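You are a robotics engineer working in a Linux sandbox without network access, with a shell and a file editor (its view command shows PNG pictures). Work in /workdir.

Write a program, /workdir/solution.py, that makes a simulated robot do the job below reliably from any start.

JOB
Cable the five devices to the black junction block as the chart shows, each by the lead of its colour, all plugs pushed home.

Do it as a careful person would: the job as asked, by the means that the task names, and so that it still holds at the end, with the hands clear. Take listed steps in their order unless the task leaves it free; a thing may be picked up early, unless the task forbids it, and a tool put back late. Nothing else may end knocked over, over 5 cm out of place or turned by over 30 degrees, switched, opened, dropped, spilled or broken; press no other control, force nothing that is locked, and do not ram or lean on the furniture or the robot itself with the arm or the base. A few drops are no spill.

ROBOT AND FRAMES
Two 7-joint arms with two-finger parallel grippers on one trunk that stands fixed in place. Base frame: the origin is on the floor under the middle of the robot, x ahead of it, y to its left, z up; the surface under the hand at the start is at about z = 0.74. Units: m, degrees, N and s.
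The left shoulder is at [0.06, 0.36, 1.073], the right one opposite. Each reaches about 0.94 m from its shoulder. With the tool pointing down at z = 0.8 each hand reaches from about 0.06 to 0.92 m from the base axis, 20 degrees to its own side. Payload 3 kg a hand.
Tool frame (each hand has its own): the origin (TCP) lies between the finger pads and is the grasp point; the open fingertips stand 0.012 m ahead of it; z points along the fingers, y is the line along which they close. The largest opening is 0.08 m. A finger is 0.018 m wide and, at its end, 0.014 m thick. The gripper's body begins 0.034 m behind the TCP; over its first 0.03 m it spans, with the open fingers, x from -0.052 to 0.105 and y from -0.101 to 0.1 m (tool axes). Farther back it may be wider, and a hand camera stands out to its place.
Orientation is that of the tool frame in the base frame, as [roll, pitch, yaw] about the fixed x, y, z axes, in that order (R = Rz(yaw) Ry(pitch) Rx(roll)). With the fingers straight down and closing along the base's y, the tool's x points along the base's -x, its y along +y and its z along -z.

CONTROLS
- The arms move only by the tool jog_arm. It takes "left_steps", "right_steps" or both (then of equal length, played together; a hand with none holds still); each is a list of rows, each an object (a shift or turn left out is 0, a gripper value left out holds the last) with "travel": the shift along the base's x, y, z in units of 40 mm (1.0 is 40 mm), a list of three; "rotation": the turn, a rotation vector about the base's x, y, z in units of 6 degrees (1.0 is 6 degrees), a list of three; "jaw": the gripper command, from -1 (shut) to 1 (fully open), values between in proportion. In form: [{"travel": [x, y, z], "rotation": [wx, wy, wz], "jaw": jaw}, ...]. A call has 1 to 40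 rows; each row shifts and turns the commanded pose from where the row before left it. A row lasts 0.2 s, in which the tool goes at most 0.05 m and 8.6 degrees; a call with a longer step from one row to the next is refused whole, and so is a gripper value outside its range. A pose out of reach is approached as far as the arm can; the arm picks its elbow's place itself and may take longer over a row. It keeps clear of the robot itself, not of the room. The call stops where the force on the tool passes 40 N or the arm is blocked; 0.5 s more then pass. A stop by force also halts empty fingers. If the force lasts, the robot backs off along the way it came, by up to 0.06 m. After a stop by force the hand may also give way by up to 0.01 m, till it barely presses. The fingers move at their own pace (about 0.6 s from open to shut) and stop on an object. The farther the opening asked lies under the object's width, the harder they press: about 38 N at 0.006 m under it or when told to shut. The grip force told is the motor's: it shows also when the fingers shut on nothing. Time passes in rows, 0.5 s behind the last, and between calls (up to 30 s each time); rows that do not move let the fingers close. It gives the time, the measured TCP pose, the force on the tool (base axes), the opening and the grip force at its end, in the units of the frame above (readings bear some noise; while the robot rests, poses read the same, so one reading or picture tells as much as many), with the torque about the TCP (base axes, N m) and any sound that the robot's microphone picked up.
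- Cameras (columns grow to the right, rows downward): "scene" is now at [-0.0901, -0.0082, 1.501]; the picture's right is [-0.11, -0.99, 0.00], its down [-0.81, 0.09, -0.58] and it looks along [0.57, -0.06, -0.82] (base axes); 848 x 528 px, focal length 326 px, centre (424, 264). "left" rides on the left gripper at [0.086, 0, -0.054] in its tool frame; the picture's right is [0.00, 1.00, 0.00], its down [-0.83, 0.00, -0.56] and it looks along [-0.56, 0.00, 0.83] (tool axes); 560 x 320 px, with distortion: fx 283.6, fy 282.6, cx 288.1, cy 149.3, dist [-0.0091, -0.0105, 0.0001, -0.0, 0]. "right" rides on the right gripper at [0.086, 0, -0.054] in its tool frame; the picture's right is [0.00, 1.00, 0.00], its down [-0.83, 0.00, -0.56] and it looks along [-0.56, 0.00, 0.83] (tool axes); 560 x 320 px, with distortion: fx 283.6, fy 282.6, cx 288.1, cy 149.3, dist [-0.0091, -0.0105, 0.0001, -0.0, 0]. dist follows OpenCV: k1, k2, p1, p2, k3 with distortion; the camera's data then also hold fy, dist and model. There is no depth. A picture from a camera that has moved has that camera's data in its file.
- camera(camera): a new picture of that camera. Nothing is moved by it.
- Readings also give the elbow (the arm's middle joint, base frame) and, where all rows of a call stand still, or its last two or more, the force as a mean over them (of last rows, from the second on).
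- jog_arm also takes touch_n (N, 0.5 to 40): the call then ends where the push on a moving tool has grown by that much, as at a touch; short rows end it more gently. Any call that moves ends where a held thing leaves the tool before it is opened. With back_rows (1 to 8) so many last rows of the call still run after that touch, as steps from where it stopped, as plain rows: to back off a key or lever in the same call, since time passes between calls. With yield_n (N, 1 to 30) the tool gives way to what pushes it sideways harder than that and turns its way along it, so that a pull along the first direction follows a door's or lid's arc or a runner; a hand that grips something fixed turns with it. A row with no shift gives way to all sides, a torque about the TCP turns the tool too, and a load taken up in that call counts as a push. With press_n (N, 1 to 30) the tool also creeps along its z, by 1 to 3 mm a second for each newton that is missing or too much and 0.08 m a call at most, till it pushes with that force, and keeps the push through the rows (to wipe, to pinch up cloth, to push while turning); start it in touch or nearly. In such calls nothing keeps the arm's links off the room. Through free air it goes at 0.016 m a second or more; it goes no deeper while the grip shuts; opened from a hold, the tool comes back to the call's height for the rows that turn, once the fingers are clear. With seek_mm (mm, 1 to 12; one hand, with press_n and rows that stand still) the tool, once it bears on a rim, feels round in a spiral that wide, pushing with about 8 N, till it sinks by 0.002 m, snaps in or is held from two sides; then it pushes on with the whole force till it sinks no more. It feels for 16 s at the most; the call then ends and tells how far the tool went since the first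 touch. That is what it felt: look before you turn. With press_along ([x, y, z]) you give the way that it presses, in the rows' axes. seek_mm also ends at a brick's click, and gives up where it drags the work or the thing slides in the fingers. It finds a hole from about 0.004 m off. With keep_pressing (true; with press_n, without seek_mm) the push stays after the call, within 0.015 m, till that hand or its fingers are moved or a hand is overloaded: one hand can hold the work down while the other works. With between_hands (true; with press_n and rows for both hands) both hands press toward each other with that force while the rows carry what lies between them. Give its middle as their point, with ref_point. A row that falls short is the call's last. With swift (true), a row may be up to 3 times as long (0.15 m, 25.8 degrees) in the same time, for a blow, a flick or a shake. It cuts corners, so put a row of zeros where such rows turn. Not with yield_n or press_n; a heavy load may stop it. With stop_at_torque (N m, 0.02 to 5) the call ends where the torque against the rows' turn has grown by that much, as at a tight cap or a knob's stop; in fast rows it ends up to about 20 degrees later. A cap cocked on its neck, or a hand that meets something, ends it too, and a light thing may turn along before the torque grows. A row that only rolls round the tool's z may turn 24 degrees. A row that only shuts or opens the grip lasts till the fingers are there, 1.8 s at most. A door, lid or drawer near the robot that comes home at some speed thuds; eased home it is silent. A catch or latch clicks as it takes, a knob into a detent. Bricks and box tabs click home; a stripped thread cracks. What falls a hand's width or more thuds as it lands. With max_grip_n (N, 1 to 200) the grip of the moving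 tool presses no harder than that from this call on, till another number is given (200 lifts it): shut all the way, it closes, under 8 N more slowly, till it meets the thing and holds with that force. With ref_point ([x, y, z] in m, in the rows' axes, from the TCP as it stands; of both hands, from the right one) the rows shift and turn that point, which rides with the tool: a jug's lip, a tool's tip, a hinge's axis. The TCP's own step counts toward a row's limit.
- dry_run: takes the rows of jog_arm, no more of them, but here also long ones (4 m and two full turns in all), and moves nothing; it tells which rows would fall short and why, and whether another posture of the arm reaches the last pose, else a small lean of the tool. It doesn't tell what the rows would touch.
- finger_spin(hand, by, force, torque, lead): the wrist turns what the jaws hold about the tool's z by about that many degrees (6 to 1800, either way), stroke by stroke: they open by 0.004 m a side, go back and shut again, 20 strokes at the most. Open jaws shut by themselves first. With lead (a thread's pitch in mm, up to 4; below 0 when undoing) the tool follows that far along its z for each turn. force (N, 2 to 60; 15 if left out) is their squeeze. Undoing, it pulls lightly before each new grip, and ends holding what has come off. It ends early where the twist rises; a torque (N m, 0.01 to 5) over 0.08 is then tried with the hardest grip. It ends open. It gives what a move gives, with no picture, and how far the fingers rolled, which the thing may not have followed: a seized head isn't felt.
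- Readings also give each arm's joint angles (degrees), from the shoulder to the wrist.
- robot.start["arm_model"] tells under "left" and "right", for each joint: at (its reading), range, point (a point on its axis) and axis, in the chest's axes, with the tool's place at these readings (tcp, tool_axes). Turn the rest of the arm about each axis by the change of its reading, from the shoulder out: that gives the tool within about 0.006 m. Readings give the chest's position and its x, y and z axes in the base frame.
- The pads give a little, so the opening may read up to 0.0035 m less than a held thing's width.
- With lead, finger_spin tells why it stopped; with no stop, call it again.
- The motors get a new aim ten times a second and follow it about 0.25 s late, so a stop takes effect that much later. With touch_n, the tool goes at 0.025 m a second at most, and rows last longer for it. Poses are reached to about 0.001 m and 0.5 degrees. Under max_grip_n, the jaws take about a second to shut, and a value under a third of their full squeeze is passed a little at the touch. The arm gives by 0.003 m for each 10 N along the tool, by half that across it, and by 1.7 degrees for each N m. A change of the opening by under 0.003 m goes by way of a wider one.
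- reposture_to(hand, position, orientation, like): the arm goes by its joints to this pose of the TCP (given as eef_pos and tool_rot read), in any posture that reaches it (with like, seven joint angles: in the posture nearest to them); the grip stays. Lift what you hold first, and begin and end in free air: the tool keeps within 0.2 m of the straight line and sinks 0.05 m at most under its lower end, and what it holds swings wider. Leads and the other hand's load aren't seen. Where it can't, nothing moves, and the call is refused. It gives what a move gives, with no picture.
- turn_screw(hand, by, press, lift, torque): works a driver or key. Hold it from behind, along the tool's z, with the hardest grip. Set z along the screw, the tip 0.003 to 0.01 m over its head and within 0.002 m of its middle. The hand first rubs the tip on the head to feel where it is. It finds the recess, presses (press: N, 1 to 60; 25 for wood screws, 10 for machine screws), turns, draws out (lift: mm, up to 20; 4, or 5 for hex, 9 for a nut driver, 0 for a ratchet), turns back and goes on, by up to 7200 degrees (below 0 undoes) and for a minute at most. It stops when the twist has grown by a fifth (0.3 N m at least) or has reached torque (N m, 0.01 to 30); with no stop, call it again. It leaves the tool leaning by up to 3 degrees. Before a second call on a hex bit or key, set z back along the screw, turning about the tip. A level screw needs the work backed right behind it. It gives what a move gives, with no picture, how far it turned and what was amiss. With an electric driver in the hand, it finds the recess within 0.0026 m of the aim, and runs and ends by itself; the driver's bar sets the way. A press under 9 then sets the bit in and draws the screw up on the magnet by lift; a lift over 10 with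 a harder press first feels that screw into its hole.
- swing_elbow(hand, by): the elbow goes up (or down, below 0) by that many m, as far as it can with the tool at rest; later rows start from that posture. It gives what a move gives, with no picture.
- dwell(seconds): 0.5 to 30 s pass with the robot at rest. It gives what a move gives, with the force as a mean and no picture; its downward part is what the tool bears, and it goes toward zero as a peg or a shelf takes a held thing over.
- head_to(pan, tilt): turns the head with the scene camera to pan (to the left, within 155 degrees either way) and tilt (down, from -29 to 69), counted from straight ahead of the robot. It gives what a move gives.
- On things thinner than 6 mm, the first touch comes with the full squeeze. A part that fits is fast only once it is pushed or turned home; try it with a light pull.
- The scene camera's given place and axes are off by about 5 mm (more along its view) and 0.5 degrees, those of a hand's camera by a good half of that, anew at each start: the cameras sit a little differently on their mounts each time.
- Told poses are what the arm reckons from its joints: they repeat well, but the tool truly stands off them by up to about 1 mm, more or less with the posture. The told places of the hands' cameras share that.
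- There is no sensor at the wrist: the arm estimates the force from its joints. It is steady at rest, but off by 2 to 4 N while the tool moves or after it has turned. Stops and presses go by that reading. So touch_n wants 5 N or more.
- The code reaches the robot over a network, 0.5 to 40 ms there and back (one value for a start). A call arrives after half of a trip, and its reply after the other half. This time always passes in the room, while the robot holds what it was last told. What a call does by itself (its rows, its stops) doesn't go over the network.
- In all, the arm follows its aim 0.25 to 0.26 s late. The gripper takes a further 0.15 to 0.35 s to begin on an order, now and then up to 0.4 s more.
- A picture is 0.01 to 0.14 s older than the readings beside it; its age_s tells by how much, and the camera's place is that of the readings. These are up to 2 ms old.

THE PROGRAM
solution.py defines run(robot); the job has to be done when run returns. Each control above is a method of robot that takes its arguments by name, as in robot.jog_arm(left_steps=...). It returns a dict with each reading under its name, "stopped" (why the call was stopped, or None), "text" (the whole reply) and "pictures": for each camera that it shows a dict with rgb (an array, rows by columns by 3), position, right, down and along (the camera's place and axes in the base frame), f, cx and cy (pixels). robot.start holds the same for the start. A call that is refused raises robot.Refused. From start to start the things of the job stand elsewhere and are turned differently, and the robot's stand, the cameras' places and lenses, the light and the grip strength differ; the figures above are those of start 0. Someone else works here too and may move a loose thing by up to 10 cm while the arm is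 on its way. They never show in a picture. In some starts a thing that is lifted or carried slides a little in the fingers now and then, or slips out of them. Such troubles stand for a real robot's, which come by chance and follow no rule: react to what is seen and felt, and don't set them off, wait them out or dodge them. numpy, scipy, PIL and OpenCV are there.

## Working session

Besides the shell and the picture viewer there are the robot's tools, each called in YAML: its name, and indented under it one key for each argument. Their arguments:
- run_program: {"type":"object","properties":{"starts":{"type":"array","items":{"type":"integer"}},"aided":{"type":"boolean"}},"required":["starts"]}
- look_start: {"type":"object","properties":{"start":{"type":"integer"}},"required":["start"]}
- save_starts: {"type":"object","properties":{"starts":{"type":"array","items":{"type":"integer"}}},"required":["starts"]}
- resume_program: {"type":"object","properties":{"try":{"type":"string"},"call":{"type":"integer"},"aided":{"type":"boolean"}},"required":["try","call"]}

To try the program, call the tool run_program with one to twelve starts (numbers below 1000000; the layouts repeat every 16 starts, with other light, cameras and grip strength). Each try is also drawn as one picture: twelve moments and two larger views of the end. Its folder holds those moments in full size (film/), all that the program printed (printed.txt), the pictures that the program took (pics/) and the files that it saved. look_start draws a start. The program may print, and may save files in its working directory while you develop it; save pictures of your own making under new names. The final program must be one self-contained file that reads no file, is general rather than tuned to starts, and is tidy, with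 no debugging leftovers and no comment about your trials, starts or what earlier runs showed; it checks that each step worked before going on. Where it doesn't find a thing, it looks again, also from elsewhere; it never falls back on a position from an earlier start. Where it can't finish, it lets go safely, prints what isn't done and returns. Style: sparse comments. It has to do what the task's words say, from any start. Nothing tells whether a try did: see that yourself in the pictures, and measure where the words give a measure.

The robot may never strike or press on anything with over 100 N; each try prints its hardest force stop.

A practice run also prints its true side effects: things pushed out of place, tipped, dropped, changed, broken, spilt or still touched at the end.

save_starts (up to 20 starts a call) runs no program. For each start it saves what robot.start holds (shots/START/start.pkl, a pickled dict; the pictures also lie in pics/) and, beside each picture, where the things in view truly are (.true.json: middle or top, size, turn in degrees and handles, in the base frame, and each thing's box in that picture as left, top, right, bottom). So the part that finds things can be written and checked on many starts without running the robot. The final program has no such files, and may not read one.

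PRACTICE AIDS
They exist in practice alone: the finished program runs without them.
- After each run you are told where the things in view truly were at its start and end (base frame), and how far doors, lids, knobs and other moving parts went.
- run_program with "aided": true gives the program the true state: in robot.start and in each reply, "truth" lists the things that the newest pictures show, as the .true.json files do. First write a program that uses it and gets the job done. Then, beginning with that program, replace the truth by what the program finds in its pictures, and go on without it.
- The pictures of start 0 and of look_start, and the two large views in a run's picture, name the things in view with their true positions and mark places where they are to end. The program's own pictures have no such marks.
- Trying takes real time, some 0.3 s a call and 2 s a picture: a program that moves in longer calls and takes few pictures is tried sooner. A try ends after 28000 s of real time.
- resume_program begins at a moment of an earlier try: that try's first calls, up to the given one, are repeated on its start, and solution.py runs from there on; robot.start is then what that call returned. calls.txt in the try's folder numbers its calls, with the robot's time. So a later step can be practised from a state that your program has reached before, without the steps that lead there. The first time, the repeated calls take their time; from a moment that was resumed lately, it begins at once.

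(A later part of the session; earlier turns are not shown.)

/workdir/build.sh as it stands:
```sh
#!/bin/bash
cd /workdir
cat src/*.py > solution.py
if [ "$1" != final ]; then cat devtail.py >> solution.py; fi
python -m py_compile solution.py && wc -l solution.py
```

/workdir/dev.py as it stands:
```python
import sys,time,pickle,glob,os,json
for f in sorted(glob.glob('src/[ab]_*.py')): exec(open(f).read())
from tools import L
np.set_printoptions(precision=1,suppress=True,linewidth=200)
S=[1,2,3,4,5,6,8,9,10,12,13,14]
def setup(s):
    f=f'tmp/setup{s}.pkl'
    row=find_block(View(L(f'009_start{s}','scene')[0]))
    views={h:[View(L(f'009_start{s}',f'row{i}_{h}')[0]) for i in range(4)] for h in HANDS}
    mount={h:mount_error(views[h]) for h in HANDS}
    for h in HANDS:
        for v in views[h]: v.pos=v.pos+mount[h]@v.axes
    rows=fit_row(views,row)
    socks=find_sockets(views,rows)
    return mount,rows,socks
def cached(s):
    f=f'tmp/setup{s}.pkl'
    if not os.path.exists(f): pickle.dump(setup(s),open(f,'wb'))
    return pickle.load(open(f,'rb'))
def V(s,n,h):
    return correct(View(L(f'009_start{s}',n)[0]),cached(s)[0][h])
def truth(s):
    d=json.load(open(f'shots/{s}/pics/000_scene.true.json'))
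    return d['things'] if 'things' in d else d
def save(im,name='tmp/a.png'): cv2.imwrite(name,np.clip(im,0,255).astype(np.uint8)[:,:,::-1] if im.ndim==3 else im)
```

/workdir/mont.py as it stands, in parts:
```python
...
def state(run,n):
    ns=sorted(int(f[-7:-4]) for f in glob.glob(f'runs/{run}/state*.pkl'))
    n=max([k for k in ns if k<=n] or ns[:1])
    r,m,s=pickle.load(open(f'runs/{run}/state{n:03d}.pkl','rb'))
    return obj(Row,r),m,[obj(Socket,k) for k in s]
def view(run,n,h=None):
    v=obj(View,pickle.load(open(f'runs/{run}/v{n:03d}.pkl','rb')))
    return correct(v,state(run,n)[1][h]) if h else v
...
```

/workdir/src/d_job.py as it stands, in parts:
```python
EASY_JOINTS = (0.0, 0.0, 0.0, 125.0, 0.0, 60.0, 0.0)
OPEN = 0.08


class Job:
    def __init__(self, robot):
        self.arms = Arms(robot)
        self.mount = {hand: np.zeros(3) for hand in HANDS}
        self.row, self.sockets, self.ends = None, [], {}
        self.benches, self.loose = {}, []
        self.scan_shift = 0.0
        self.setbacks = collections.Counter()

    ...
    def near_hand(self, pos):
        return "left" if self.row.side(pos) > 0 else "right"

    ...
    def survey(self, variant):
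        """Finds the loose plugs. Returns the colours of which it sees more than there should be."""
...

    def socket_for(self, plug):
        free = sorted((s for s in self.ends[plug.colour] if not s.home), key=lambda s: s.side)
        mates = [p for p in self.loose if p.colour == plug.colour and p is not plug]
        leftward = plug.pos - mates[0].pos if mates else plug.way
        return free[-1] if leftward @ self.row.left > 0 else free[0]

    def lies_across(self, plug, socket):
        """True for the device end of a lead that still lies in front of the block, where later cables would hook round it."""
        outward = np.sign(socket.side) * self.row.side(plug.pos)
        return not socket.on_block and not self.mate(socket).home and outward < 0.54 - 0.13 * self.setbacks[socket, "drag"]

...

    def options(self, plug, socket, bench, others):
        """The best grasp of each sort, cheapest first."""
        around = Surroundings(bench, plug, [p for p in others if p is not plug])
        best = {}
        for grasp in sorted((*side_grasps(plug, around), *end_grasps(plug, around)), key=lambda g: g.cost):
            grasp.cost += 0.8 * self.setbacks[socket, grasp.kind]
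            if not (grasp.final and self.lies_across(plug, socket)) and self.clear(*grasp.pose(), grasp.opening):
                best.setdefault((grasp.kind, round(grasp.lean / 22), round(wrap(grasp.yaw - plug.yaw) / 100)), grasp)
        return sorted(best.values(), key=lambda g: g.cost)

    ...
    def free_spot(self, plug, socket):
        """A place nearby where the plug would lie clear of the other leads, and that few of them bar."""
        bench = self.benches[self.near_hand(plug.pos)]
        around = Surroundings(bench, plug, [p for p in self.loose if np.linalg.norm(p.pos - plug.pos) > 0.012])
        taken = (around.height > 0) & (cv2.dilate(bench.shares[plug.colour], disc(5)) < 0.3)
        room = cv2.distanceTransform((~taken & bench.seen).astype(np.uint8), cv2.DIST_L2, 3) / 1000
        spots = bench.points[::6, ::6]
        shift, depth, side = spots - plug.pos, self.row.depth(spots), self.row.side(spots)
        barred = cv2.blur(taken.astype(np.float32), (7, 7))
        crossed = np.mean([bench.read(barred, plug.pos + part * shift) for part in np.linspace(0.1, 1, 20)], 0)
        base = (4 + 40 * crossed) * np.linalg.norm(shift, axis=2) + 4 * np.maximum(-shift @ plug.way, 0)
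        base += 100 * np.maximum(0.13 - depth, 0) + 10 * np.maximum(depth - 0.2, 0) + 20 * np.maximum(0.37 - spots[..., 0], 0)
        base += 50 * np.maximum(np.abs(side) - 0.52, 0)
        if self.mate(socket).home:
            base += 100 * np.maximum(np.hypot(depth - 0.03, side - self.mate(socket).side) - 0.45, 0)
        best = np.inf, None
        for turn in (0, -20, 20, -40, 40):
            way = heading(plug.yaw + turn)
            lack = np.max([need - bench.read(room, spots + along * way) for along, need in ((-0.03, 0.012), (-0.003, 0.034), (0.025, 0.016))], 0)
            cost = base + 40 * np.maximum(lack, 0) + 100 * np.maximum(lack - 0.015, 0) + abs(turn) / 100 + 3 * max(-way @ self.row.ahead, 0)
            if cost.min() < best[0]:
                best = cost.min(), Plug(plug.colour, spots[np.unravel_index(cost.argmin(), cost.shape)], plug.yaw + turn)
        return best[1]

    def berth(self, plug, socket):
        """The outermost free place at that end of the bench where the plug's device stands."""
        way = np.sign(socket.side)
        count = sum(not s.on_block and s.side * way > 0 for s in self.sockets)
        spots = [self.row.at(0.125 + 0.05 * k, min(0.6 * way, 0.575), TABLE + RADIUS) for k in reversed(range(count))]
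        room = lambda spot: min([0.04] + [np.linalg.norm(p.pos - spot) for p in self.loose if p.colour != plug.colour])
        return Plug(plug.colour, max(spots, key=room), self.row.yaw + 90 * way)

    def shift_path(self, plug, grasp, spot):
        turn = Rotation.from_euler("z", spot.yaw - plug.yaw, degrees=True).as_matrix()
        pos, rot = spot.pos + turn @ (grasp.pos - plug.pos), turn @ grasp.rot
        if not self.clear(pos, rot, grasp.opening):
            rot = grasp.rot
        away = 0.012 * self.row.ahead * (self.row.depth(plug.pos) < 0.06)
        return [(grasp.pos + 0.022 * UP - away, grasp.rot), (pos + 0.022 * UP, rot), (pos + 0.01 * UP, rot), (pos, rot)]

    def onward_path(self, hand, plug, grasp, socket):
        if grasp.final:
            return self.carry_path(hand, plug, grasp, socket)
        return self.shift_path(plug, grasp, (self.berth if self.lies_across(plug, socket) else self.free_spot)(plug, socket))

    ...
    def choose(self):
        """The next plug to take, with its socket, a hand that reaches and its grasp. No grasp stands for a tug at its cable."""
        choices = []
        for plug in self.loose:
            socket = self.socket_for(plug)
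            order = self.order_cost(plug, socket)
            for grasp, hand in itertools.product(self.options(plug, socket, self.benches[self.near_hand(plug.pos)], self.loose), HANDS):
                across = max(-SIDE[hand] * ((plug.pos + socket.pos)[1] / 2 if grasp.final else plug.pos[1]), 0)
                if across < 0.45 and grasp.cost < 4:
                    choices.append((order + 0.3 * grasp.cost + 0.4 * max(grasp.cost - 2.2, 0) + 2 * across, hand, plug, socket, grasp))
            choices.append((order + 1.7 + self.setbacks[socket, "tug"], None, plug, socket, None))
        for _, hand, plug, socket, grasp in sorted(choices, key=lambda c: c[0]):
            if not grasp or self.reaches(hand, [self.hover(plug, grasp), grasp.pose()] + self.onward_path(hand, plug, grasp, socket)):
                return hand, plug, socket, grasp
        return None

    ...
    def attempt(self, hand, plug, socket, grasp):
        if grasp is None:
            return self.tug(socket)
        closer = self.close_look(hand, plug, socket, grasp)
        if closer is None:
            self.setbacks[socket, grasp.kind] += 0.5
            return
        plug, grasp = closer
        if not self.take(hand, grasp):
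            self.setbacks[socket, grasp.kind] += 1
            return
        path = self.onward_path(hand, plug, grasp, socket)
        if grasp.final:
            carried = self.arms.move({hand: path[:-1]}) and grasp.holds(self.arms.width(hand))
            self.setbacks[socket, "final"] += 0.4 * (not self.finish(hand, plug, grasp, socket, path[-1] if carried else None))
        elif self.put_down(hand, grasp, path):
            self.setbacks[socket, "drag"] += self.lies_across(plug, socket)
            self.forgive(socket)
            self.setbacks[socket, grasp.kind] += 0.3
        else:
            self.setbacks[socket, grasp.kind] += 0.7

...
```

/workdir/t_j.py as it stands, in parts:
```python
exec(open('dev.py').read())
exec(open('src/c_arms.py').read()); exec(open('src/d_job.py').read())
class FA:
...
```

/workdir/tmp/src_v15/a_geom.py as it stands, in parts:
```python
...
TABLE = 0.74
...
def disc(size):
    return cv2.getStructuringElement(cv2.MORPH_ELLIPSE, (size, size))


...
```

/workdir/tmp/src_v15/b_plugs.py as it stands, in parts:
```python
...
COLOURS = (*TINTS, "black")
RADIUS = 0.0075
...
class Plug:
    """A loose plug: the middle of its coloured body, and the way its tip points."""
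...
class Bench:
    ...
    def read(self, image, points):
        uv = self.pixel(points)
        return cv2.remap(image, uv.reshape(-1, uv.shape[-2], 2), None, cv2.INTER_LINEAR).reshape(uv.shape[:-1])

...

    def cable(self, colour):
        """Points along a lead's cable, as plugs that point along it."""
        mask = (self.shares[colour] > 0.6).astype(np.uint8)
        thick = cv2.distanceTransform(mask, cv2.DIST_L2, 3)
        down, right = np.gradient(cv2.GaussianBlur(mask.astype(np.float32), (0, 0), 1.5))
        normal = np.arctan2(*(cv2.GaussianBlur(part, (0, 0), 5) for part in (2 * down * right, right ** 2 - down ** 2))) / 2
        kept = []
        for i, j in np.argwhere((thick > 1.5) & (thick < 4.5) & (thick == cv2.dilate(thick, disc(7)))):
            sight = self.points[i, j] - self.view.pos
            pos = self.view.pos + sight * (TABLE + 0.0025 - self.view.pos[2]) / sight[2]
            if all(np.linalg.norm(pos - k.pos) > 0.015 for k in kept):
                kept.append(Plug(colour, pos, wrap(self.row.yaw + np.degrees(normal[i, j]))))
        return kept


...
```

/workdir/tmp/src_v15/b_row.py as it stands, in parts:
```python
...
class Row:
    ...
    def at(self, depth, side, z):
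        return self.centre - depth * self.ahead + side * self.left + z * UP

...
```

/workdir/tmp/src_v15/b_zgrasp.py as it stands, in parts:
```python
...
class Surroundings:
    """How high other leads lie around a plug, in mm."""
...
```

View /workdir/tmp/a.png

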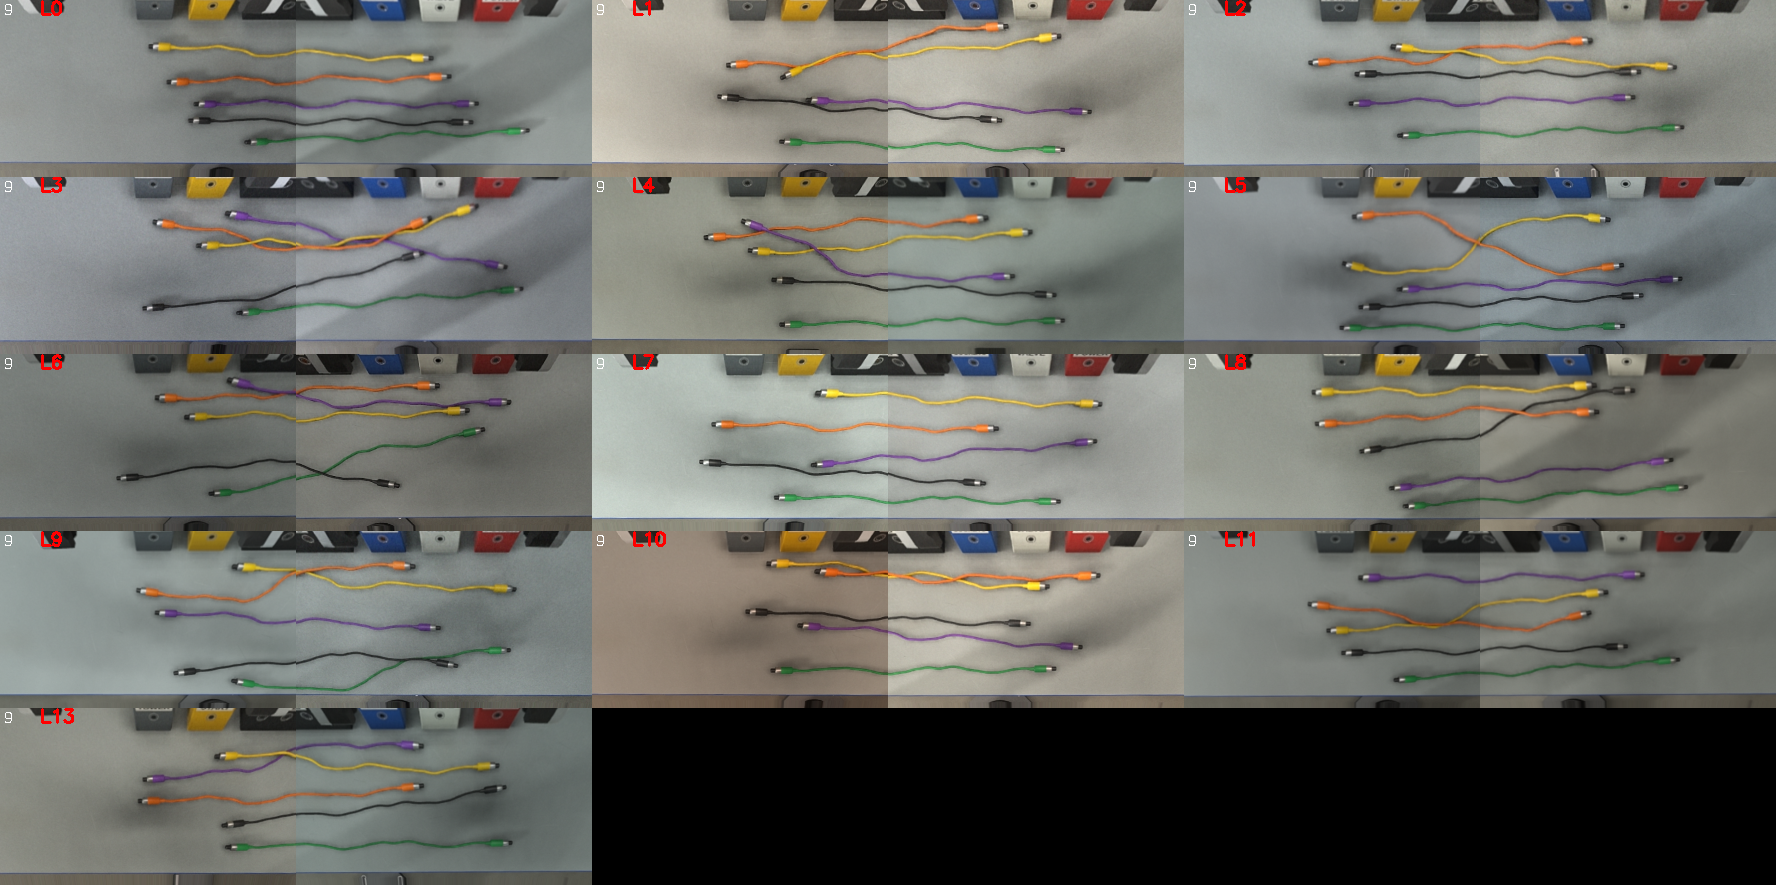

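```bash
cd /workdir; mkdir -p tmp/src_v16; cp src/*.py tmp/src_v16/; python - <<'E'
s=open('src/d_job.py').read()
a=s.index('    def socket_for(self, plug):'); b=s.index('    def options(self, plug')
s=s[:a]+'''    def twin(self, plug):
        return next((p for p in self.loose if p.colour == plug.colour and p is not plug), None)

    def socket_for(self, plug):
        free = sorted((s for s in self.ends[plug.colour] if not s.home), key=lambda s: s.side)
        leftward = plug.pos - self.twin(plug).pos if self.twin(plug) else plug.way
        return free[-1] if leftward @ self.row.left > 0 else free[0]

    def lane(self, plug, end=None):
        """For each centimetre along the bench, the depth of the line from a lead's other end to this plug, or to `end`."""
        tail = self.twin(plug).pos if self.twin(plug) else plug.pos - LEAD * plug.way
        ends = np.array(sorted((tail, (end or plug).pos), key=self.row.side))
        first, last = self.row.side(ends)
        return np.where((SIDES > first - 0.045) & (SIDES < last + 0.045), np.interp(SIDES, (first, last), self.row.depth(ends)), np.nan)

    def berth(self, plug, socket):
        """Where a device end should be drawn to bring the lead's other end before the block; None if it would catch on the way.

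        Leads that are folded back over each other instead tend to hook together and end up taut.
        """
        way = np.sign(socket.side)
        side = way * min(way * self.mate(socket).side + LEAD, 0.58)
        wanted = way * (side - self.row.side(plug.pos)) > 0.09 + 0.13 * self.setbacks[socket, "drag"]
        if socket.on_block or not wanted or any(s.home for s in self.sockets):
            return None
        lanes = {p.colour: self.lane(p) for p in self.loose if p.colour != plug.colour}
        there = [lane[np.abs(SIDES - side).argmin()] for lane in lanes.values()]
        cost = lambda depth: abs(depth - self.row.depth(plug.pos)) + 3 * np.nansum(np.maximum(0.04 - np.abs(depth - np.array(there)), 0))
        spot = Plug(plug.colour, self.row.at(min(np.arange(0.115, 0.25, 0.01), key=cost), side, TABLE + RADIUS), self.row.yaw + 90 * way)
        for colour, lane in lanes.items():
            gaps = np.array([self.lane(plug), self.lane(plug, spot)]) - lane
            if self.ends[colour][0].side * way < 0 and (gaps < 0.015).any() and (gaps > -0.015).any():
                return None
        return spot

    def order_cost(self, plug, socket):
        """Leads are drawn aside first. Then each gets one end plugged in, the nearest first, and at last the loops are closed."""
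        depth, mate, twin = self.row.depth(plug.pos), self.mate(socket), self.twin(plug)
        if self.berths.get(socket):
            return -3 - 6 * depth
        if depth < 0.055:
            return 4 * depth - 0.6
        low, high = sorted((socket.side, mate.side if mate.home else socket.side))
        if mate.home:
            cost = 4 + max(abs(low), abs(high))
        else:
            block, device = (plug, twin or plug) if socket.on_block else (twin or plug, plug)
            # Folding a long way back pushes the free end ahead, which near the edge could send it over.
            risky = self.row.depth(device.pos) > 0.2 and np.linalg.norm(device.pos - self.ends[plug.colour][1].pos) < LEAD - 0.13
            cost = 5 * (self.row.depth(block.pos) + self.row.depth(device.pos)) + (0.5 if socket.on_block != risky else 3.5)
        for other in self.loose:
            if other.colour != plug.colour and low - 0.06 < self.row.side(other.pos) < high + 0.06:
                cost += np.interp(self.row.depth(other.pos), (0.12, 0.2, 0.26) if mate.home else (0.08, 0.13, 0.17), (3, 2, 0))
        return cost

'''+s[b:]
a=s.index('    def berth(self, plug, socket):\n        """The outermost'); b=s.index('    def shift_path(')
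s=s[:a]+s[b:]
s=s.replace("if not (grasp.final and self.lies_across(plug, socket)) and","if not (grasp.final and self.berths.get(socket)) and")
s=s.replace("(self.berth if self.lies_across(plug, socket) else self.free_spot)(plug, socket))","self.berths.get(socket) or self.free_spot(plug, socket))")
s=s.replace('''self.setbacks[socket, "drag"] += self.lies_across(plug, socket)''','''self.setbacks[socket, "drag"] += bool(self.berths.get(socket))''')
s=s.replace('''        choices = []
        for plug in self.loose:
            socket = self.socket_for(plug)
''','''        choices = []
        self.berths = {self.socket_for(plug): self.berth(plug, self.socket_for(plug)) for plug in self.loose}
        for plug in self.loose:
            socket = self.socket_for(plug)
''')
s=s.replace("self.benches, self.loose = {}, []","self.benches, self.loose, self.berths = {}, [], {}")
s=s.replace("OPEN = 0.08\n","OPEN = 0.08\nLEAD = 0.545\nSIDES = np.arange(-0.75, 0.7, 0.01)\n")
open('src/d_job.py','w').write(s)
E
grep -n "lies_across" src/*.py; sed -n 1,400p src/b_chart.py | grep -n "on_block, start"
```

```text
69:    for on_block, start, end in ((False, -0.64, 0.03), (True, 0.98, 1.32)):
```

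```bash
cd /workdir; cat > tmp/plan.py <<'E'
exec(open('mont.py').read().split("if __name__")[0])
for f in ('src/c_arms.py','src/d_job.py'): exec(open(f).read())
def job(run,n):
    j=Job.__new__(Job); j.row,j.mount,j.sockets=state(run,n); j.setbacks=collections.Counter(); j.berths={}
    j.ends={c:sorted((s for s in j.sockets if s.colour==c),key=lambda s:s.on_block) for c in COLOURS}
    vs={'left':view(run,n-1,'left'),'right':view(run,n,'right')}
    j.withdraw=lambda v=0:None; j.look=lambda h:vs[h]; j.reaches=lambda *a:True
    j.survey(0); return j
if __name__=='__main__':
  runs={0:'015_start0',1:'016_start1',2:'013_start2',3:'015_start3',4:'016_start4',5:'013_start5',6:'016_start6',7:'015_start7',8:'016_start8',9:'013_start9',10:'016_start10',11:'016_start11',13:'013_start13'}
  for k,r in runs.items():
    n=sorted(int(f[-7:-4]) for f in glob.glob(f'runs/{r}/state*.pkl'))[0]
    j=job(r,n); t=time.time(); c=j.choose()
    print(k,len(j.loose),[(s.colour[:2],round(j.row.depth(b.pos),3),round(j.row.side(b.pos),2)) for s,b in j.berths.items() if b],'->',c[1].colour,round(c[2].side,2),c[3] and c[3].kind,'%.1fs'%(time.time()-t))
E
python tmp/plan.py | sed 's/np.float64//g'
```

```text
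0 10 [('or', (0.135), (0.58)), ('ye', (0.115), (-0.55)), ('gr', (0.245), (0.5)), ('pu', (0.175), (-0.45)), ('bl', (0.215), (-0.58))] -> green 0.19 side 0.2s
1 10 [('or', (0.115), (0.58)), ('ye', (0.115), (-0.55)), ('gr', (0.245), (0.5)), ('bl', (0.205), (-0.58))] -> green 0.19 side 0.2s
2 10 [('gr', (0.245), (0.49)), ('pu', (0.165), (-0.46)), ('bl', (0.115), (-0.58))] -> green 0.18 side 0.2s
3 10 [('bl', (0.125), (-0.58))] -> black -0.41 side 0.2s
4 10 [('ye', (0.115), (-0.55)), ('gr', (0.245), (0.5)), ('bl', (0.205), (-0.58))] -> green 0.19 side 0.2s
5 10 [('gr', (0.245), (0.49)), ('bl', (0.205), (-0.58))] -> green 0.18 side 0.2s
6 10 [] -> orange 0.05 ends 0.2s
7 10 [('or', (0.115), (0.58)), ('ye', (0.115), (-0.54)), ('gr', (0.245), (0.5)), ('bl', (0.225), (-0.58))] -> green 0.19 side 0.2s
8 10 [('pu', (0.185), (-0.46))] -> purple -0.2 side 0.2s
9 10 [('pu', (0.165), (-0.45))] -> purple -0.19 side 0.2s
10 10 [('gr', (0.245), (0.5)), ('bl', (0.155), (-0.58))] -> green 0.19 side 0.2s
11 10 [('gr', (0.245), (0.5)), ('pu', (0.115), (-0.45)), ('bl', (0.205), (-0.58))] -> green 0.19 side 0.2s
13 10 [('or', (0.155), (0.58)), ('ye', (0.115), (-0.55)), ('gr', (0.245), (0.5)), ('bl', (0.135), (-0.58))] -> green 0.19 side 0.2s
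```

```bash
cd /workdir; cat > tmp/touch.py <<'E'
exec(open('tmp/plan.py').read().split("if __name__=='__main__':\n  runs")[0])
runs={0:'015_start0',1:'016_start1',2:'013_start2',3:'015_start3',4:'016_start4',5:'013_start5',6:'016_start6',7:'015_start7',8:'016_start8',9:'013_start9',10:'016_start10',11:'016_start11',13:'013_start13'}
for k,r in runs.items():
    n=sorted(int(f[-7:-4]) for f in glob.glob(f'runs/{r}/state*.pkl'))[0]
    j=job(r,n); out=[]
    for a in ('orange','green'):
        for b in ('yellow','purple','black'):
            m=lambda bn,c: cv2.morphologyEx((bn.shares[c]>(0.9 if c=='black' else 0.6)).astype(np.uint8),cv2.MORPH_OPEN,disc(3))
            out.append('%s-%s %4d'%(a[:2],b[:2],sum(int((cv2.dilate(m(bn,a),disc(13))*m(bn,b)).sum()) for bn in j.benches.values())))
    print('%2d'%k,*out)
E
python tmp/touch.py
```

```text
 0 or-ye    0 or-pu    0 or-bl    0 gr-ye    0 gr-pu    0 gr-bl    0
 1 or-ye  884 or-pu    0 or-bl    0 gr-ye    0 gr-pu    0 gr-bl    0
 2 or-ye  461 or-pu    0 or-bl    0 gr-ye    0 gr-pu    0 gr-bl    0
 3 or-ye 1106 or-pu  107 or-bl    5 gr-ye    0 gr-pu    0 gr-bl    0
 4 or-ye    0 or-pu  173 or-bl    0 gr-ye    0 gr-pu    0 gr-bl    0
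 5 or-ye  103 or-pu    0 or-bl    0 gr-ye    0 gr-pu    0 gr-bl    0
 6 or-ye    0 or-pu  318 or-bl    5 gr-ye    0 gr-pu    0 gr-bl  251
 7 or-ye    0 or-pu    0 or-bl    0 gr-ye    0 gr-pu    0 gr-bl    0
 8 or-ye    0 or-pu    0 or-bl   96 gr-ye    0 gr-pu    0 gr-bl    0
 9 or-ye  335 or-pu    0 or-bl    0 gr-ye    0 gr-pu    0 gr-bl  214
10 or-ye  934 or-pu    0 or-bl    0 gr-ye    0 gr-pu    0 gr-bl    0
11 or-ye  441 or-pu    0 or-bl    0 gr-ye    0 gr-pu    0 gr-bl    0
13 or-ye    0 or-pu    0 or-bl    0 gr-ye    0 gr-pu    0 gr-bl    0
```

```bash
cd /workdir; python - <<'E'
s=open('src/d_job.py').read()
a=s.index('    def lane(self'); b=s.index('    def order_cost(')
s=s[:a]+'''    def obstacles(self, plug, bench):
        """Where other leads lie on the bench, and how far each place is from them."""
        around = Surroundings(bench, plug, [p for p in self.loose if np.linalg.norm(p.pos - plug.pos) > 0.012])
        taken = (around.height > 0) & (cv2.dilate(bench.shares[plug.colour], disc(5)) < 0.3)
        return taken, cv2.distanceTransform((~taken & bench.seen).astype(np.uint8), cv2.DIST_L2, 3) / 1000

    def berth(self, plug, socket):
        """Where to draw a device end so that the lead's other end comes to lie before the block; None if it would catch.

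        Leads that are folded back over each other instead tend to hook together and end up taut.
        """
        way = np.sign(socket.side)
        side = way * min(way * self.mate(socket).side + LEAD, 0.58)
        if socket.on_block or any(s.home for s in self.sockets) or way * (side - self.row.side(plug.pos)) < 0.09 + 0.13 * self.setbacks[socket, "drag"]:
            return None
        opposed = [colour for colour, (device, _) in self.ends.items() if device.side * way < 0]
        if any(bench.touch(plug.colour, colour) for bench in self.benches.values() for colour in opposed):
            return None
        bench, depths = self.benches[self.near_hand(socket.pos)], np.arange(0.115, 0.25, 0.01)
        spots = np.array([self.row.at(depth, side, TABLE + RADIUS) for depth in depths])
        lack = np.maximum(0.04 - bench.read(self.obstacles(plug, bench)[1], spots), 0)
        return Plug(plug.colour, spots[np.argmin(np.abs(depths - self.row.depth(plug.pos)) + 3 * lack)], self.row.yaw + 90 * way)

'''+s[b:]
s=s.replace('''        around = Surroundings(bench, plug, [p for p in self.loose if np.linalg.norm(p.pos - plug.pos) > 0.012])
        taken = (around.height > 0) & (cv2.dilate(bench.shares[plug.colour], disc(5)) < 0.3)
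        room = cv2.distanceTransform((~taken & bench.seen).astype(np.uint8), cv2.DIST_L2, 3) / 1000
        spots = bench''','''        taken, room = self.obstacles(plug, bench)
        spots = bench''')
s=s.replace("SIDES = np.arange(-0.75, 0.7, 0.01)\n","")
open('src/d_job.py','w').write(s)
s=open('src/b_plugs.py').read()
s=s.replace('''    def cable(self, colour):''','''    def touch(self, *colours):
        one, other = (cv2.morphologyEx((self.shares[c] > (0.9 if c == "black" else 0.6)).astype(np.uint8), cv2.MORPH_OPEN, disc(3)) for c in colours)
        return np.count_nonzero(cv2.dilate(one, disc(13)) & other) > 30

    def cable(self, colour):''')
open('src/b_plugs.py','w').write(s)
E
python tmp/plan.py | sed 's/np.float64//g'; ./build.sh
```

```text
0 10 [('or', (0.135), (0.58)), ('ye', (0.115), (-0.55)), ('gr', (0.245), (0.5)), ('pu', (0.175), (-0.45)), ('bl', (0.215), (-0.58))] -> green 0.19 side 0.3s
1 10 [('gr', (0.245), (0.5)), ('bl', (0.205), (-0.58))] -> green 0.19 side 0.2s
2 10 [('gr', (0.245), (0.49)), ('pu', (0.165), (-0.46)), ('bl', (0.115), (-0.58))] -> green 0.18 side 0.2s
3 10 [('gr', (0.245), (0.5))] -> green 0.19 side 0.2s
4 10 [('ye', (0.115), (-0.55)), ('gr', (0.245), (0.5)), ('bl', (0.205), (-0.58))] -> green 0.19 side 0.2s
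5 10 [('gr', (0.245), (0.49)), ('bl', (0.205), (-0.58))] -> green 0.18 side 0.2s
6 10 [('ye', (0.115), (-0.54))] -> yellow -0.3 ends 0.2s
7 10 [('or', (0.115), (0.58)), ('ye', (0.115), (-0.54)), ('gr', (0.245), (0.5)), ('bl', (0.225), (-0.58))] -> green 0.19 side 0.3s
8 10 [('ye', (0.115), (-0.55)), ('gr', (0.245), (0.49)), ('pu', (0.185), (-0.46))] -> green 0.18 side 0.3s
9 10 [('pu', (0.155), (-0.45))] -> purple -0.19 side 0.2s
10 10 [('gr', (0.245), (0.5)), ('bl', (0.155), (-0.58))] -> green 0.19 side 0.3s
11 10 [('gr', (0.245), (0.5)), ('pu', (0.115), (-0.45)), ('bl', (0.205), (-0.58))] -> green 0.19 side 0.2s
13 10 [('or', (0.155), (0.58)), ('ye', (0.115), (-0.55)), ('gr', (0.245), (0.5)), ('pu', (0.165), (-0.45)), ('bl', (0.135), (-0.58))] -> green 0.19 side 0.3s
1142 solution.py
```

```bash
cd /workdir; sed -i 's/(cv2.dilate(m(bn,a),disc(13))\*m(bn,b))/(cv2.dilate(m(bn,a),disc(7))*cv2.dilate(m(bn,b),disc(7)))/' tmp/touch.py; python tmp/touch.py; python mont.py 015_start3 9
```

```text
 0 or-ye    0 or-pu    0 or-bl    0 gr-ye    0 gr-pu    0 gr-bl    0
 1 or-ye 1099 or-pu    0 or-bl    0 gr-ye    0 gr-pu    0 gr-bl    0
 2 or-ye  429 or-pu    0 or-bl    0 gr-ye    0 gr-pu    0 gr-bl    0
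 3 or-ye 1348 or-pu  129 or-bl   32 gr-ye    0 gr-pu    0 gr-bl    0
 4 or-ye    0 or-pu  153 or-bl    0 gr-ye    0 gr-pu    0 gr-bl    0
 5 or-ye  215 or-pu    0 or-bl    0 gr-ye    0 gr-pu    0 gr-bl    0
 6 or-ye    0 or-pu  300 or-bl   11 gr-ye    0 gr-pu    0 gr-bl  211
 7 or-ye    0 or-pu    0 or-bl    0 gr-ye    0 gr-pu    0 gr-bl    0
 8 or-ye    0 or-pu    0 or-bl  170 gr-ye    0 gr-pu    0 gr-bl    0
 9 or-ye  472 or-pu    0 or-bl    0 gr-ye    0 gr-pu    0 gr-bl  207
10 or-ye 1328 or-pu    0 or-bl    0 gr-ye    0 gr-pu    0 gr-bl    0
11 or-ye  718 or-pu    0 or-bl    0 gr-ye    0 gr-pu    0 gr-bl    0
13 or-ye    0 or-pu    0 or-bl    0 gr-ye    0 gr-pu    0 gr-bl    0
```

View /workdir/tmp/a.png

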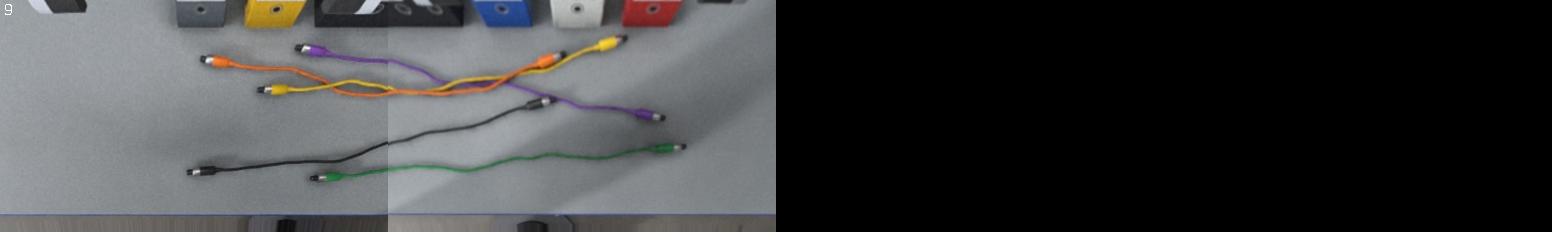

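```bash
cd /workdir; python - <<'E'
s=open('src/b_plugs.py').read()
a=s.index('    def touch('); b=s.index('    def cable(')
s=s[:a]+'''    def touch(self, *colours):
        cores = [(self.shares[colour] > (0.9 if colour == "black" else 0.6)).astype(np.uint8) for colour in colours]
        return np.all([cv2.dilate(cv2.erode(core, disc(3)), disc(9)) for core in cores], 0).sum() > 80

'''+s[b:]
open('src/b_plugs.py','w').write(s)
E
python tmp/plan.py | sed 's/np.float64//g' | cut -c1-170; ./build.sh
```

```text
0 10 [('or', (0.135), (0.58)), ('ye', (0.115), (-0.55)), ('gr', (0.245), (0.5)), ('pu', (0.175), (-0.45)), ('bl', (0.215), (-0.58))] -> green 0.19 side 0.2s
1 10 [('gr', (0.245), (0.5)), ('bl', (0.205), (-0.58))] -> green 0.19 side 0.2s
2 10 [('gr', (0.245), (0.49)), ('pu', (0.165), (-0.46)), ('bl', (0.115), (-0.58))] -> green 0.18 side 0.2s
3 10 [('gr', (0.245), (0.5)), ('bl', (0.125), (-0.58))] -> green 0.19 side 0.2s
4 10 [('ye', (0.115), (-0.55)), ('gr', (0.245), (0.5)), ('bl', (0.205), (-0.58))] -> green 0.19 side 0.2s
5 10 [('gr', (0.245), (0.49)), ('bl', (0.205), (-0.58))] -> green 0.18 side 0.2s
6 10 [('ye', (0.115), (-0.54))] -> yellow -0.3 ends 0.2s
7 10 [('or', (0.115), (0.58)), ('ye', (0.115), (-0.54)), ('gr', (0.245), (0.5)), ('bl', (0.225), (-0.58))] -> green 0.19 side 0.2s
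8 10 [('ye', (0.115), (-0.55)), ('gr', (0.245), (0.49)), ('pu', (0.185), (-0.46))] -> green 0.18 side 0.2s
9 10 [('pu', (0.155), (-0.45))] -> purple -0.19 side 0.2s
10 10 [('gr', (0.245), (0.5)), ('bl', (0.155), (-0.58))] -> green 0.19 side 0.2s
11 10 [('gr', (0.245), (0.5)), ('pu', (0.115), (-0.45)), ('bl', (0.205), (-0.58))] -> green 0.19 side 0.2s
13 10 [('or', (0.155), (0.58)), ('ye', (0.115), (-0.55)), ('gr', (0.245), (0.5)), ('pu', (0.165), (-0.45)), ('bl', (0.135), (-0.58))] -> green 0.19 side 0.2s
1142 solution.py
```

run_program:
  starts: [1,3,6,8,9,12,14,15]

```text
start 1: the program ran to its end; ended at 407 s after 287 calls; force stops 1, the hardest at 40 N; side effects: none; picture: runs/017_start1/film.png
truly, at the start (base frame, m): orange lead middle [0.493, 0.146, 0.747]; orange plug middle [0.46, 0.416, 0.747], turned 5.0 degrees; orange plug middle [0.536, -0.122, 0.747], turned 3.0 degrees; green lead middle [0.289, 0.031, 0.743]; green plug middle [0.297, 0.303, 0.747], turned 178.0 degrees; green plug middle [0.28, -0.241, 0.747], turned 178.0 degrees; purple lead middle [0.372, -0.024, 0.743]; purple plug middle [0.384, 0.248, 0.747], turned 177.0 degrees; purple plug middle [0.36, -0.296, 0.747], turned 177.0 degrees; yellow lead middle [0.488, 0.039, 0.743]; yellow plug middle [0.443, 0.304, 0.748], turned -155.0 degrees; yellow plug middle [0.514, -0.232, 0.747], turned -173.0 degrees; black lead middle [0.366, 0.162, 0.743]; black plug middle [0.39, 0.433, 0.747], turned 175.0 degrees; black plug middle [0.343, -0.109, 0.747], turned 175.0 degrees; cabling chart middle [0.833, 0.157, 0.918], turned -90.0 degrees
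truly, at the end (base frame, m): orange lead middle [0.434, 0.222, 0.764]; orange plug middle [0.537, 0.399, 0.782], turned -89.0 degrees; orange plug middle [0.537, 0.145, 0.782], turned 91.0 degrees; green lead middle [0.403, 0.172, 0.76]; green plug middle [0.537, 0.29, 0.782], turned 90.0 degrees; green plug middle [0.537, 0.054, 0.782], turned -90.0 degrees; purple lead middle [0.409, 0.053, 0.759]; purple plug middle [0.537, 0.192, 0.782], turned 90.0 degrees; purple plug middle [0.537, -0.09, 0.782], turned -90.0 degrees; yellow lead middle [0.417, -0.037, 0.758]; yellow plug middle [0.537, 0.1, 0.782], turned 90.0 degrees; yellow plug middle [0.537, -0.2, 0.782], turned -90.0 degrees; black lead middle [0.417, -0.151, 0.76]; black plug middle [0.537, 0.008, 0.782], turned 90.0 degrees; black plug middle [0.537, -0.31, 0.782], turned -90.0 degrees
time 407.0 home 10 cpu 33

start 3: the program ran to its end; ended at 429 s after 284 calls; force stops 0; side effects: none; picture: runs/017_start3/film.png
truly, at the start (base frame, m): orange lead middle [0.464, 0.106, 0.745]; orange plug middle [0.498, 0.373, 0.748], turned 171.0 degrees; orange plug middle [0.5, -0.156, 0.748], turned -158.0 degrees; green lead middle [0.335, -0.075, 0.743]; green plug middle [0.313, 0.196, 0.747], turned -175.0 degrees; green plug middle [0.358, -0.346, 0.747], turned -175.0 degrees; purple lead middle [0.463, -0.046, 0.743]; purple plug middle [0.515, 0.221, 0.748], turned 169.0 degrees; purple plug middle [0.411, -0.313, 0.748], turned 168.0 degrees; yellow lead middle [0.47, 0.011, 0.745]; yellow plug middle [0.452, 0.281, 0.748], turned -179.0 degrees; yellow plug middle [0.526, -0.253, 0.748], turned -162.0 degrees; black lead middle [0.363, 0.125, 0.745]; black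 plug middle [0.322, 0.394, 0.747], turned -175.0 degrees; black plug middle [0.429, -0.138, 0.747], turned -166.0 degrees; cabling chart middle [0.813, -0.038, 0.918], turned -99.0 degrees
truly, at the end (base frame, m): orange lead middle [0.407, 0.273, 0.76]; orange plug middle [0.537, 0.146, 0.782], turned -90.0 degrees; green lead middle [0.403, 0.17, 0.76]; green plug middle [0.537, 0.29, 0.782], turned 90.0 degrees; green plug middle [0.537, 0.054, 0.782], turned -90.0 degrees; purple lead middle [0.412, 0.042, 0.758]; purple plug middle [0.537, 0.191, 0.782], turned 92.0 degrees; purple plug middle [0.537, -0.091, 0.782], turned -89.0 degrees; yellow lead middle [0.422, -0.045, 0.763]; yellow plug middle [0.537, 0.1, 0.782], turned 90.0 degrees; yellow plug middle [0.537, -0.2, 0.781], turned -90.0 degrees; black lead middle [0.423, -0.147, 0.761]; black plug middle [0.537, 0.008, 0.782], turned 90.0 degrees; black plug middle [0.537, -0.31, 0.782], turned -89.0 degrees
time 429.2 home 10 cpu 35

start 6: the program ran to its end; ended at 429 s after 305 calls; force stops 0; side effects: none; picture: runs/017_start6/film.png
truly, at the start (base frame, m): orange lead middle [0.515, -0.053, 0.743]; orange plug middle [0.5, 0.218, 0.747], turned 178.0 degrees; orange plug middle [0.527, -0.325, 0.747], turned 179.0 degrees; green lead middle [0.368, -0.156, 0.743]; green plug middle [0.302, 0.106, 0.747], turned -176.0 degrees; green plug middle [0.43, -0.419, 0.747], turned -168.0 degrees; purple lead middle [0.497, -0.202, 0.744]; purple plug middle [0.53, 0.068, 0.747], turned 164.0 degrees; purple plug middle [0.492, -0.474, 0.747], turned 180.0 degrees; yellow lead middle [0.467, -0.115, 0.743]; yellow plug middle [0.46, 0.157, 0.747], turned -179.0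 degrees; yellow plug middle [0.475, -0.387, 0.747], turned -179.0 degrees; black lead middle [0.351, 0.029, 0.745]; black plug middle [0.335, 0.299, 0.747], turned -177.0 degrees; black plug middle [0.323, -0.239, 0.747], turned 170.0 degrees; cabling chart middle [0.772, -0.145, 0.918], turned -94.0 degrees
truly, at the end (base frame, m): orange lead middle [0.414, 0.108, 0.761]; orange plug middle [0.537, 0.25, 0.783], turned 90.0 degrees; orange plug middle [0.537, -0.004, 0.782], turned -90.0 degrees; green lead middle [0.403, 0.024, 0.76]; green plug middle [0.537, 0.14, 0.782], turned 90.0 degrees; green plug middle [0.537, -0.096, 0.782], turned -90.0 degrees; purple lead middle [0.409, -0.101, 0.759]; purple plug middle [0.537, 0.042, 0.781], turned 90.0 degrees; purple plug middle [0.537, -0.24, 0.782], turned -90.0 degrees; yellow lead middle [0.412, -0.201, 0.76]; yellow plug middle [0.537, -0.05, 0.782], turned 90.0 degrees; yellow plug middle [0.537, -0.35, 0.782], turned -90.0 degrees; black lead middle [0.416, -0.302, 0.76]; black plug middle [0.537, -0.142, 0.782], turned 90.0 degrees; black plug middle [0.537, -0.46, 0.782], turned -91.0 degrees
time 428.9 home 10 cpu 40

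start 8: the program ran to its end; ended at 582 s after 418 calls; force stops 0; side effects: none; picture: runs/017_start8/film.png
truly, at the start (base frame, m): orange lead middle [0.471, 0.007, 0.744]; orange plug middle [0.451, 0.277, 0.747], turned -178.0 degrees; orange plug middle [0.475, -0.265, 0.747], turned 180.0 degrees; green lead middle [0.297, -0.179, 0.743]; green plug middle [0.279, 0.093, 0.747], turned -176.0 degrees; green plug middle [0.315, -0.45, 0.747], turned -176.0 degrees; purple lead middle [0.344, -0.149, 0.743]; purple plug middle [0.318, 0.122, 0.747], turned -174.0 degrees; purple plug middle [0.371, -0.42, 0.747], turned -174.0 degrees; yellow lead middle [0.524, 0.012, 0.743]; yellow plug middle [0.517, 0.284, 0.747], turned -179.0 degrees; yellow plug middle [0.53, -0.26, 0.747], turned -179.0 degrees; black lead middle [0.457, -0.078, 0.743]; black plug middle [0.396, 0.184, 0.747], turned -171.0 degrees; black plug middle [0.519, -0.34, 0.747], turned -179.0 degrees; cabling chart middle [0.817, -0.09, 0.918], turned -99.0 degrees
truly, at the end (base frame, m): orange lead middle [0.454, 0.058, 0.762]; orange plug middle [0.537, 0.249, 0.782], turned -89.0 degrees; orange plug middle [0.537, -0.006, 0.782], turned 93.0 degrees; green lead middle [0.403, 0.019, 0.761]; green plug middle [0.537, 0.14, 0.782], turned 90.0 degrees; green plug middle [0.537, -0.096, 0.782], turned -91.0 degrees; purple lead middle [0.408, -0.103, 0.762]; purple plug middle [0.537, 0.041, 0.782], turned 92.0 degrees; purple plug middle [0.537, -0.24, 0.782], turned -90.0 degrees; yellow lead middle [0.413, -0.202, 0.759]; yellow plug middle [0.537, -0.05, 0.782], turned -89.0 degrees; yellow plug middle [0.537, -0.35, 0.782], turned 89.0 degrees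; black lead middle [0.459, -0.247, 0.772]; black plug middle [0.537, -0.142, 0.782], turned 89.0 degrees; black plug middle [0.537, -0.459, 0.782], turned -92.0 degrees
time 582.0 home 10 cpu 63

start 9: the program ran to its end; ended at 355 s after 258 calls; force stops 0; side effects: none; picture: runs/017_start9/film.png
truly, at the start (base frame, m): orange lead middle [0.487, 0.094, 0.744]; orange plug middle [0.466, 0.358, 0.747], turned 171.0 degrees; orange plug middle [0.523, -0.17, 0.747], turned 177.0 degrees; green lead middle [0.297, -0.105, 0.743]; green plug middle [0.276, 0.16, 0.747], turned 170.0 degrees; green plug middle [0.345, -0.37, 0.747], turned -179.0 degrees; purple lead middle [0.408, 0.048, 0.743]; purple plug middle [0.422, 0.32, 0.747], turned 177.0 degrees; purple plug middle [0.394, -0.223, 0.747], turned 177.0 degrees; yellow lead middle [0.491, -0.111, 0.743]; yellow plug middle [0.517, 0.159, 0.747], turned 176.0 degrees; yellow plug middle [0.475, -0.382, 0.747], turned 176.0 degrees; black lead middle [0.323, 0.01, 0.744]; black plug middle [0.299, 0.281, 0.747], turned -174.0 degrees; black plug middle [0.317, -0.261, 0.748], turned 170.0 degrees; cabling chart middle [0.829, 0.13, 0.918], turned -111.0 degrees
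truly, at the end (base frame, m): orange lead middle [0.407, 0.219, 0.759]; orange plug middle [0.537, 0.35, 0.782], turned 91.0 degrees; orange plug middle [0.537, 0.096, 0.782], turned -90.0 degrees; green lead middle [0.444, 0.054, 0.77]; green plug middle [0.537, 0.238, 0.782], turned 93.0 degrees; green plug middle [0.537, 0.004, 0.781], turned -89.0 degrees; purple lead middle [0.409, 0.001, 0.758]; purple plug middle [0.537, 0.142, 0.782], turned 90.0 degrees; purple plug middle [0.537, -0.14, 0.781], turned -90.0 degrees; yellow lead middle [0.414, -0.109, 0.758]; yellow plug middle [0.537, 0.05, 0.782], turned 91.0 degrees; yellow plug middle [0.537, -0.25, 0.782], turned -90.0 degrees; black lead middle [0.443, -0.153, 0.77]; black plug middle [0.537, -0.042, 0.782], turned 90.0 degrees; black plug middle [0.536, -0.359, 0.783], turned -94.0 degrees
time 354.8 home 10 cpu 30

start 12: the program ran to its end; ended at 359 s after 261 calls; force stops 0; side effects: none; picture: runs/017_start12/film.png
truly, at the start (base frame, m): orange lead middle [0.551, 0.056, 0.744]; orange plug middle [0.503, 0.319, 0.747], turned -176.0 degrees; orange plug middle [0.642, -0.199, 0.747], turned -163.0 degrees; green lead middle [0.41, -0.088, 0.743]; green plug middle [0.404, 0.184, 0.747], turned -179.0 degrees; green plug middle [0.416, -0.36, 0.747], turned -179.0 degrees; purple lead middle [0.489, -0.131, 0.745]; purple plug middle [0.426, 0.133, 0.748], turned -162.0 degrees; purple plug middle [0.529, -0.4, 0.747], turned -176.0 degrees; yellow lead middle [0.59, -0.005, 0.743]; yellow plug middle [0.563, 0.265, 0.747], turned -174.0 degrees; yellow plug middle [0.616, -0.276, 0.747], turned -174.0 degrees; black lead middle [0.466, -0.041, 0.743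]; black plug middle [0.44, 0.23, 0.747], turned -174.0 degrees; black plug middle [0.493, -0.312, 0.747], turned -174.0 degrees; cabling chart middle [0.915, -0.073, 0.918], turned -82.0 degrees
truly, at the end (base frame, m): orange lead middle [0.506, 0.216, 0.759]; orange plug middle [0.637, 0.096, 0.782], turned -90.0 degrees; green lead middle [0.503, 0.123, 0.76]; green plug middle [0.637, 0.239, 0.782], turned 91.0 degrees; green plug middle [0.637, 0.004, 0.782], turned -90.0 degrees; purple lead middle [0.511, -0.013, 0.76]; purple plug middle [0.637, 0.141, 0.783], turned 92.0 degrees; purple plug middle [0.637, -0.14, 0.781], turned -88.0 degrees; yellow lead middle [0.519, -0.083, 0.761]; yellow plug middle [0.637, 0.05, 0.782], turned 90.0 degrees; yellow plug middle [0.637, -0.25, 0.781], turned -89.0 degrees; black lead middle [0.517, -0.193, 0.758]; black plug middle [0.637, -0.042, 0.782], turned 90.0 degrees; black plug middle [0.637, -0.36, 0.781], turned -90.0 degrees
time 359.3 home 10 cpu 34

start 14: the program ran to its end; ended at 364 s after 272 calls; force stops 0; side effects: none; picture: runs/017_start14/film.png
truly, at the start (base frame, m): orange lead middle [0.487, -0.09, 0.744]; orange plug middle [0.501, 0.181, 0.748], turned 177.0 degrees; orange plug middle [0.469, -0.362, 0.747], turned 177.0 degrees; green lead middle [0.287, -0.022, 0.743]; green plug middle [0.294, 0.25, 0.747], turned 179.0 degrees; green plug middle [0.281, -0.294, 0.747], turned 179.0 degrees; purple lead middle [0.5, 0.095, 0.743]; purple plug middle [0.471, 0.365, 0.747], turned -172.0 degrees; purple plug middle [0.527, -0.175, 0.747], turned -174.0 degrees; yellow lead middle [0.438, 0.01, 0.743]; yellow plug middle [0.402, 0.275, 0.75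], turned -161.0 degrees; yellow plug middle [0.419, -0.26, 0.747], turned 174.0 degrees; black lead middle [0.368, 0.133, 0.743]; black plug middle [0.408, 0.402, 0.747], turned 171.0 degrees; black plug middle [0.328, -0.136, 0.747], turned 172.0 degrees; cabling chart middle [0.823, 0.069, 0.918], turned -108.0 degrees
truly, at the end (base frame, m): orange lead middle [0.453, 0.165, 0.768]; orange plug middle [0.537, 0.35, 0.782], turned -90.0 degrees; orange plug middle [0.537, 0.096, 0.782], turned -90.0 degrees; green lead middle [0.403, 0.119, 0.76]; green plug middle [0.537, 0.24, 0.782], turned 90.0 degrees; green plug middle [0.537, 0.004, 0.782], turned -90.0 degrees; purple lead middle [0.411, 0.005, 0.758]; purple plug middle [0.537, 0.142, 0.781], turned 90.0 degrees; purple plug middle [0.537, -0.14, 0.782], turned -90.0 degrees; yellow lead middle [0.417, -0.086, 0.757]; yellow plug middle [0.537, 0.049, 0.781], turned 92.0 degrees; yellow plug middle [0.537, -0.25, 0.781], turned -90.0 degrees; black lead middle [0.417, -0.202, 0.758]; black plug middle [0.537, -0.042, 0.782], turned 90.0 degrees; black plug middle [0.537, -0.361, 0.781], turned -89.0 degrees
time 364.5 home 10 cpu 33

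start 15: the program ran to its end; ended at 393 s after 300 calls; force stops 0; side effects: none; picture: runs/017_start15/film.png
truly, at the start (base frame, m): orange lead middle [0.423, -0.011, 0.743]; orange plug middle [0.422, 0.261, 0.747], turned -180.0 degrees; orange plug middle [0.425, -0.283, 0.747], turned -180.0 degrees; green lead middle [0.282, 0.031, 0.743]; green plug middle [0.284, 0.303, 0.747], turned 180.0 degrees; green plug middle [0.281, -0.241, 0.747], turned 180.0 degrees; purple lead middle [0.492, -0.088, 0.743]; purple plug middle [0.482, 0.184, 0.747], turned -175.0 degrees; purple plug middle [0.486, -0.36, 0.747], turned 178.0 degrees; yellow lead middle [0.516, 0.061, 0.743]; yellow plug middle [0.506, 0.331, 0.747], turned 179.0 degrees; yellow plug middle [0.511, -0.209, 0.747], turned 172.0 degrees; black lead middle [0.347, -0.064, 0.743]; black plug middle [0.352, 0.208, 0.747], turned 179.0 degrees; black plug middle [0.341, -0.336, 0.747], turned 179.0 degrees; cabling chart middle [0.754, -0.072, 0.918], turned -89.0 degrees
truly, at the end (base frame, m): orange lead middle [0.405, 0.222, 0.759]; orange plug middle [0.537, 0.35, 0.782], turned 90.0 degrees; orange plug middle [0.537, 0.096, 0.782], turned -90.0 degrees; green lead middle [0.403, 0.121, 0.76]; green plug middle [0.537, 0.24, 0.782], turned 90.0 degrees; green plug middle [0.537, 0.004, 0.782], turned -90.0 degrees; purple lead middle [0.413, -0.014, 0.758]; purple plug middle [0.537, 0.142, 0.782], turned 90.0 degrees; purple plug middle [0.537, -0.14, 0.782], turned -90.0 degrees; yellow lead middle [0.414, -0.099, 0.758]; yellow plug middle [0.537, 0.05, 0.782], turned 90.0 degrees; yellow plug middle [0.537, -0.25, 0.782], turned -90.0 degrees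; black lead middle [0.417, -0.2, 0.759]; black plug middle [0.537, -0.042, 0.782], turned 90.0 degrees; black plug middle [0.537, -0.36, 0.782], turned -90.0 degrees
time 393.3 home 10 cpu 35
```

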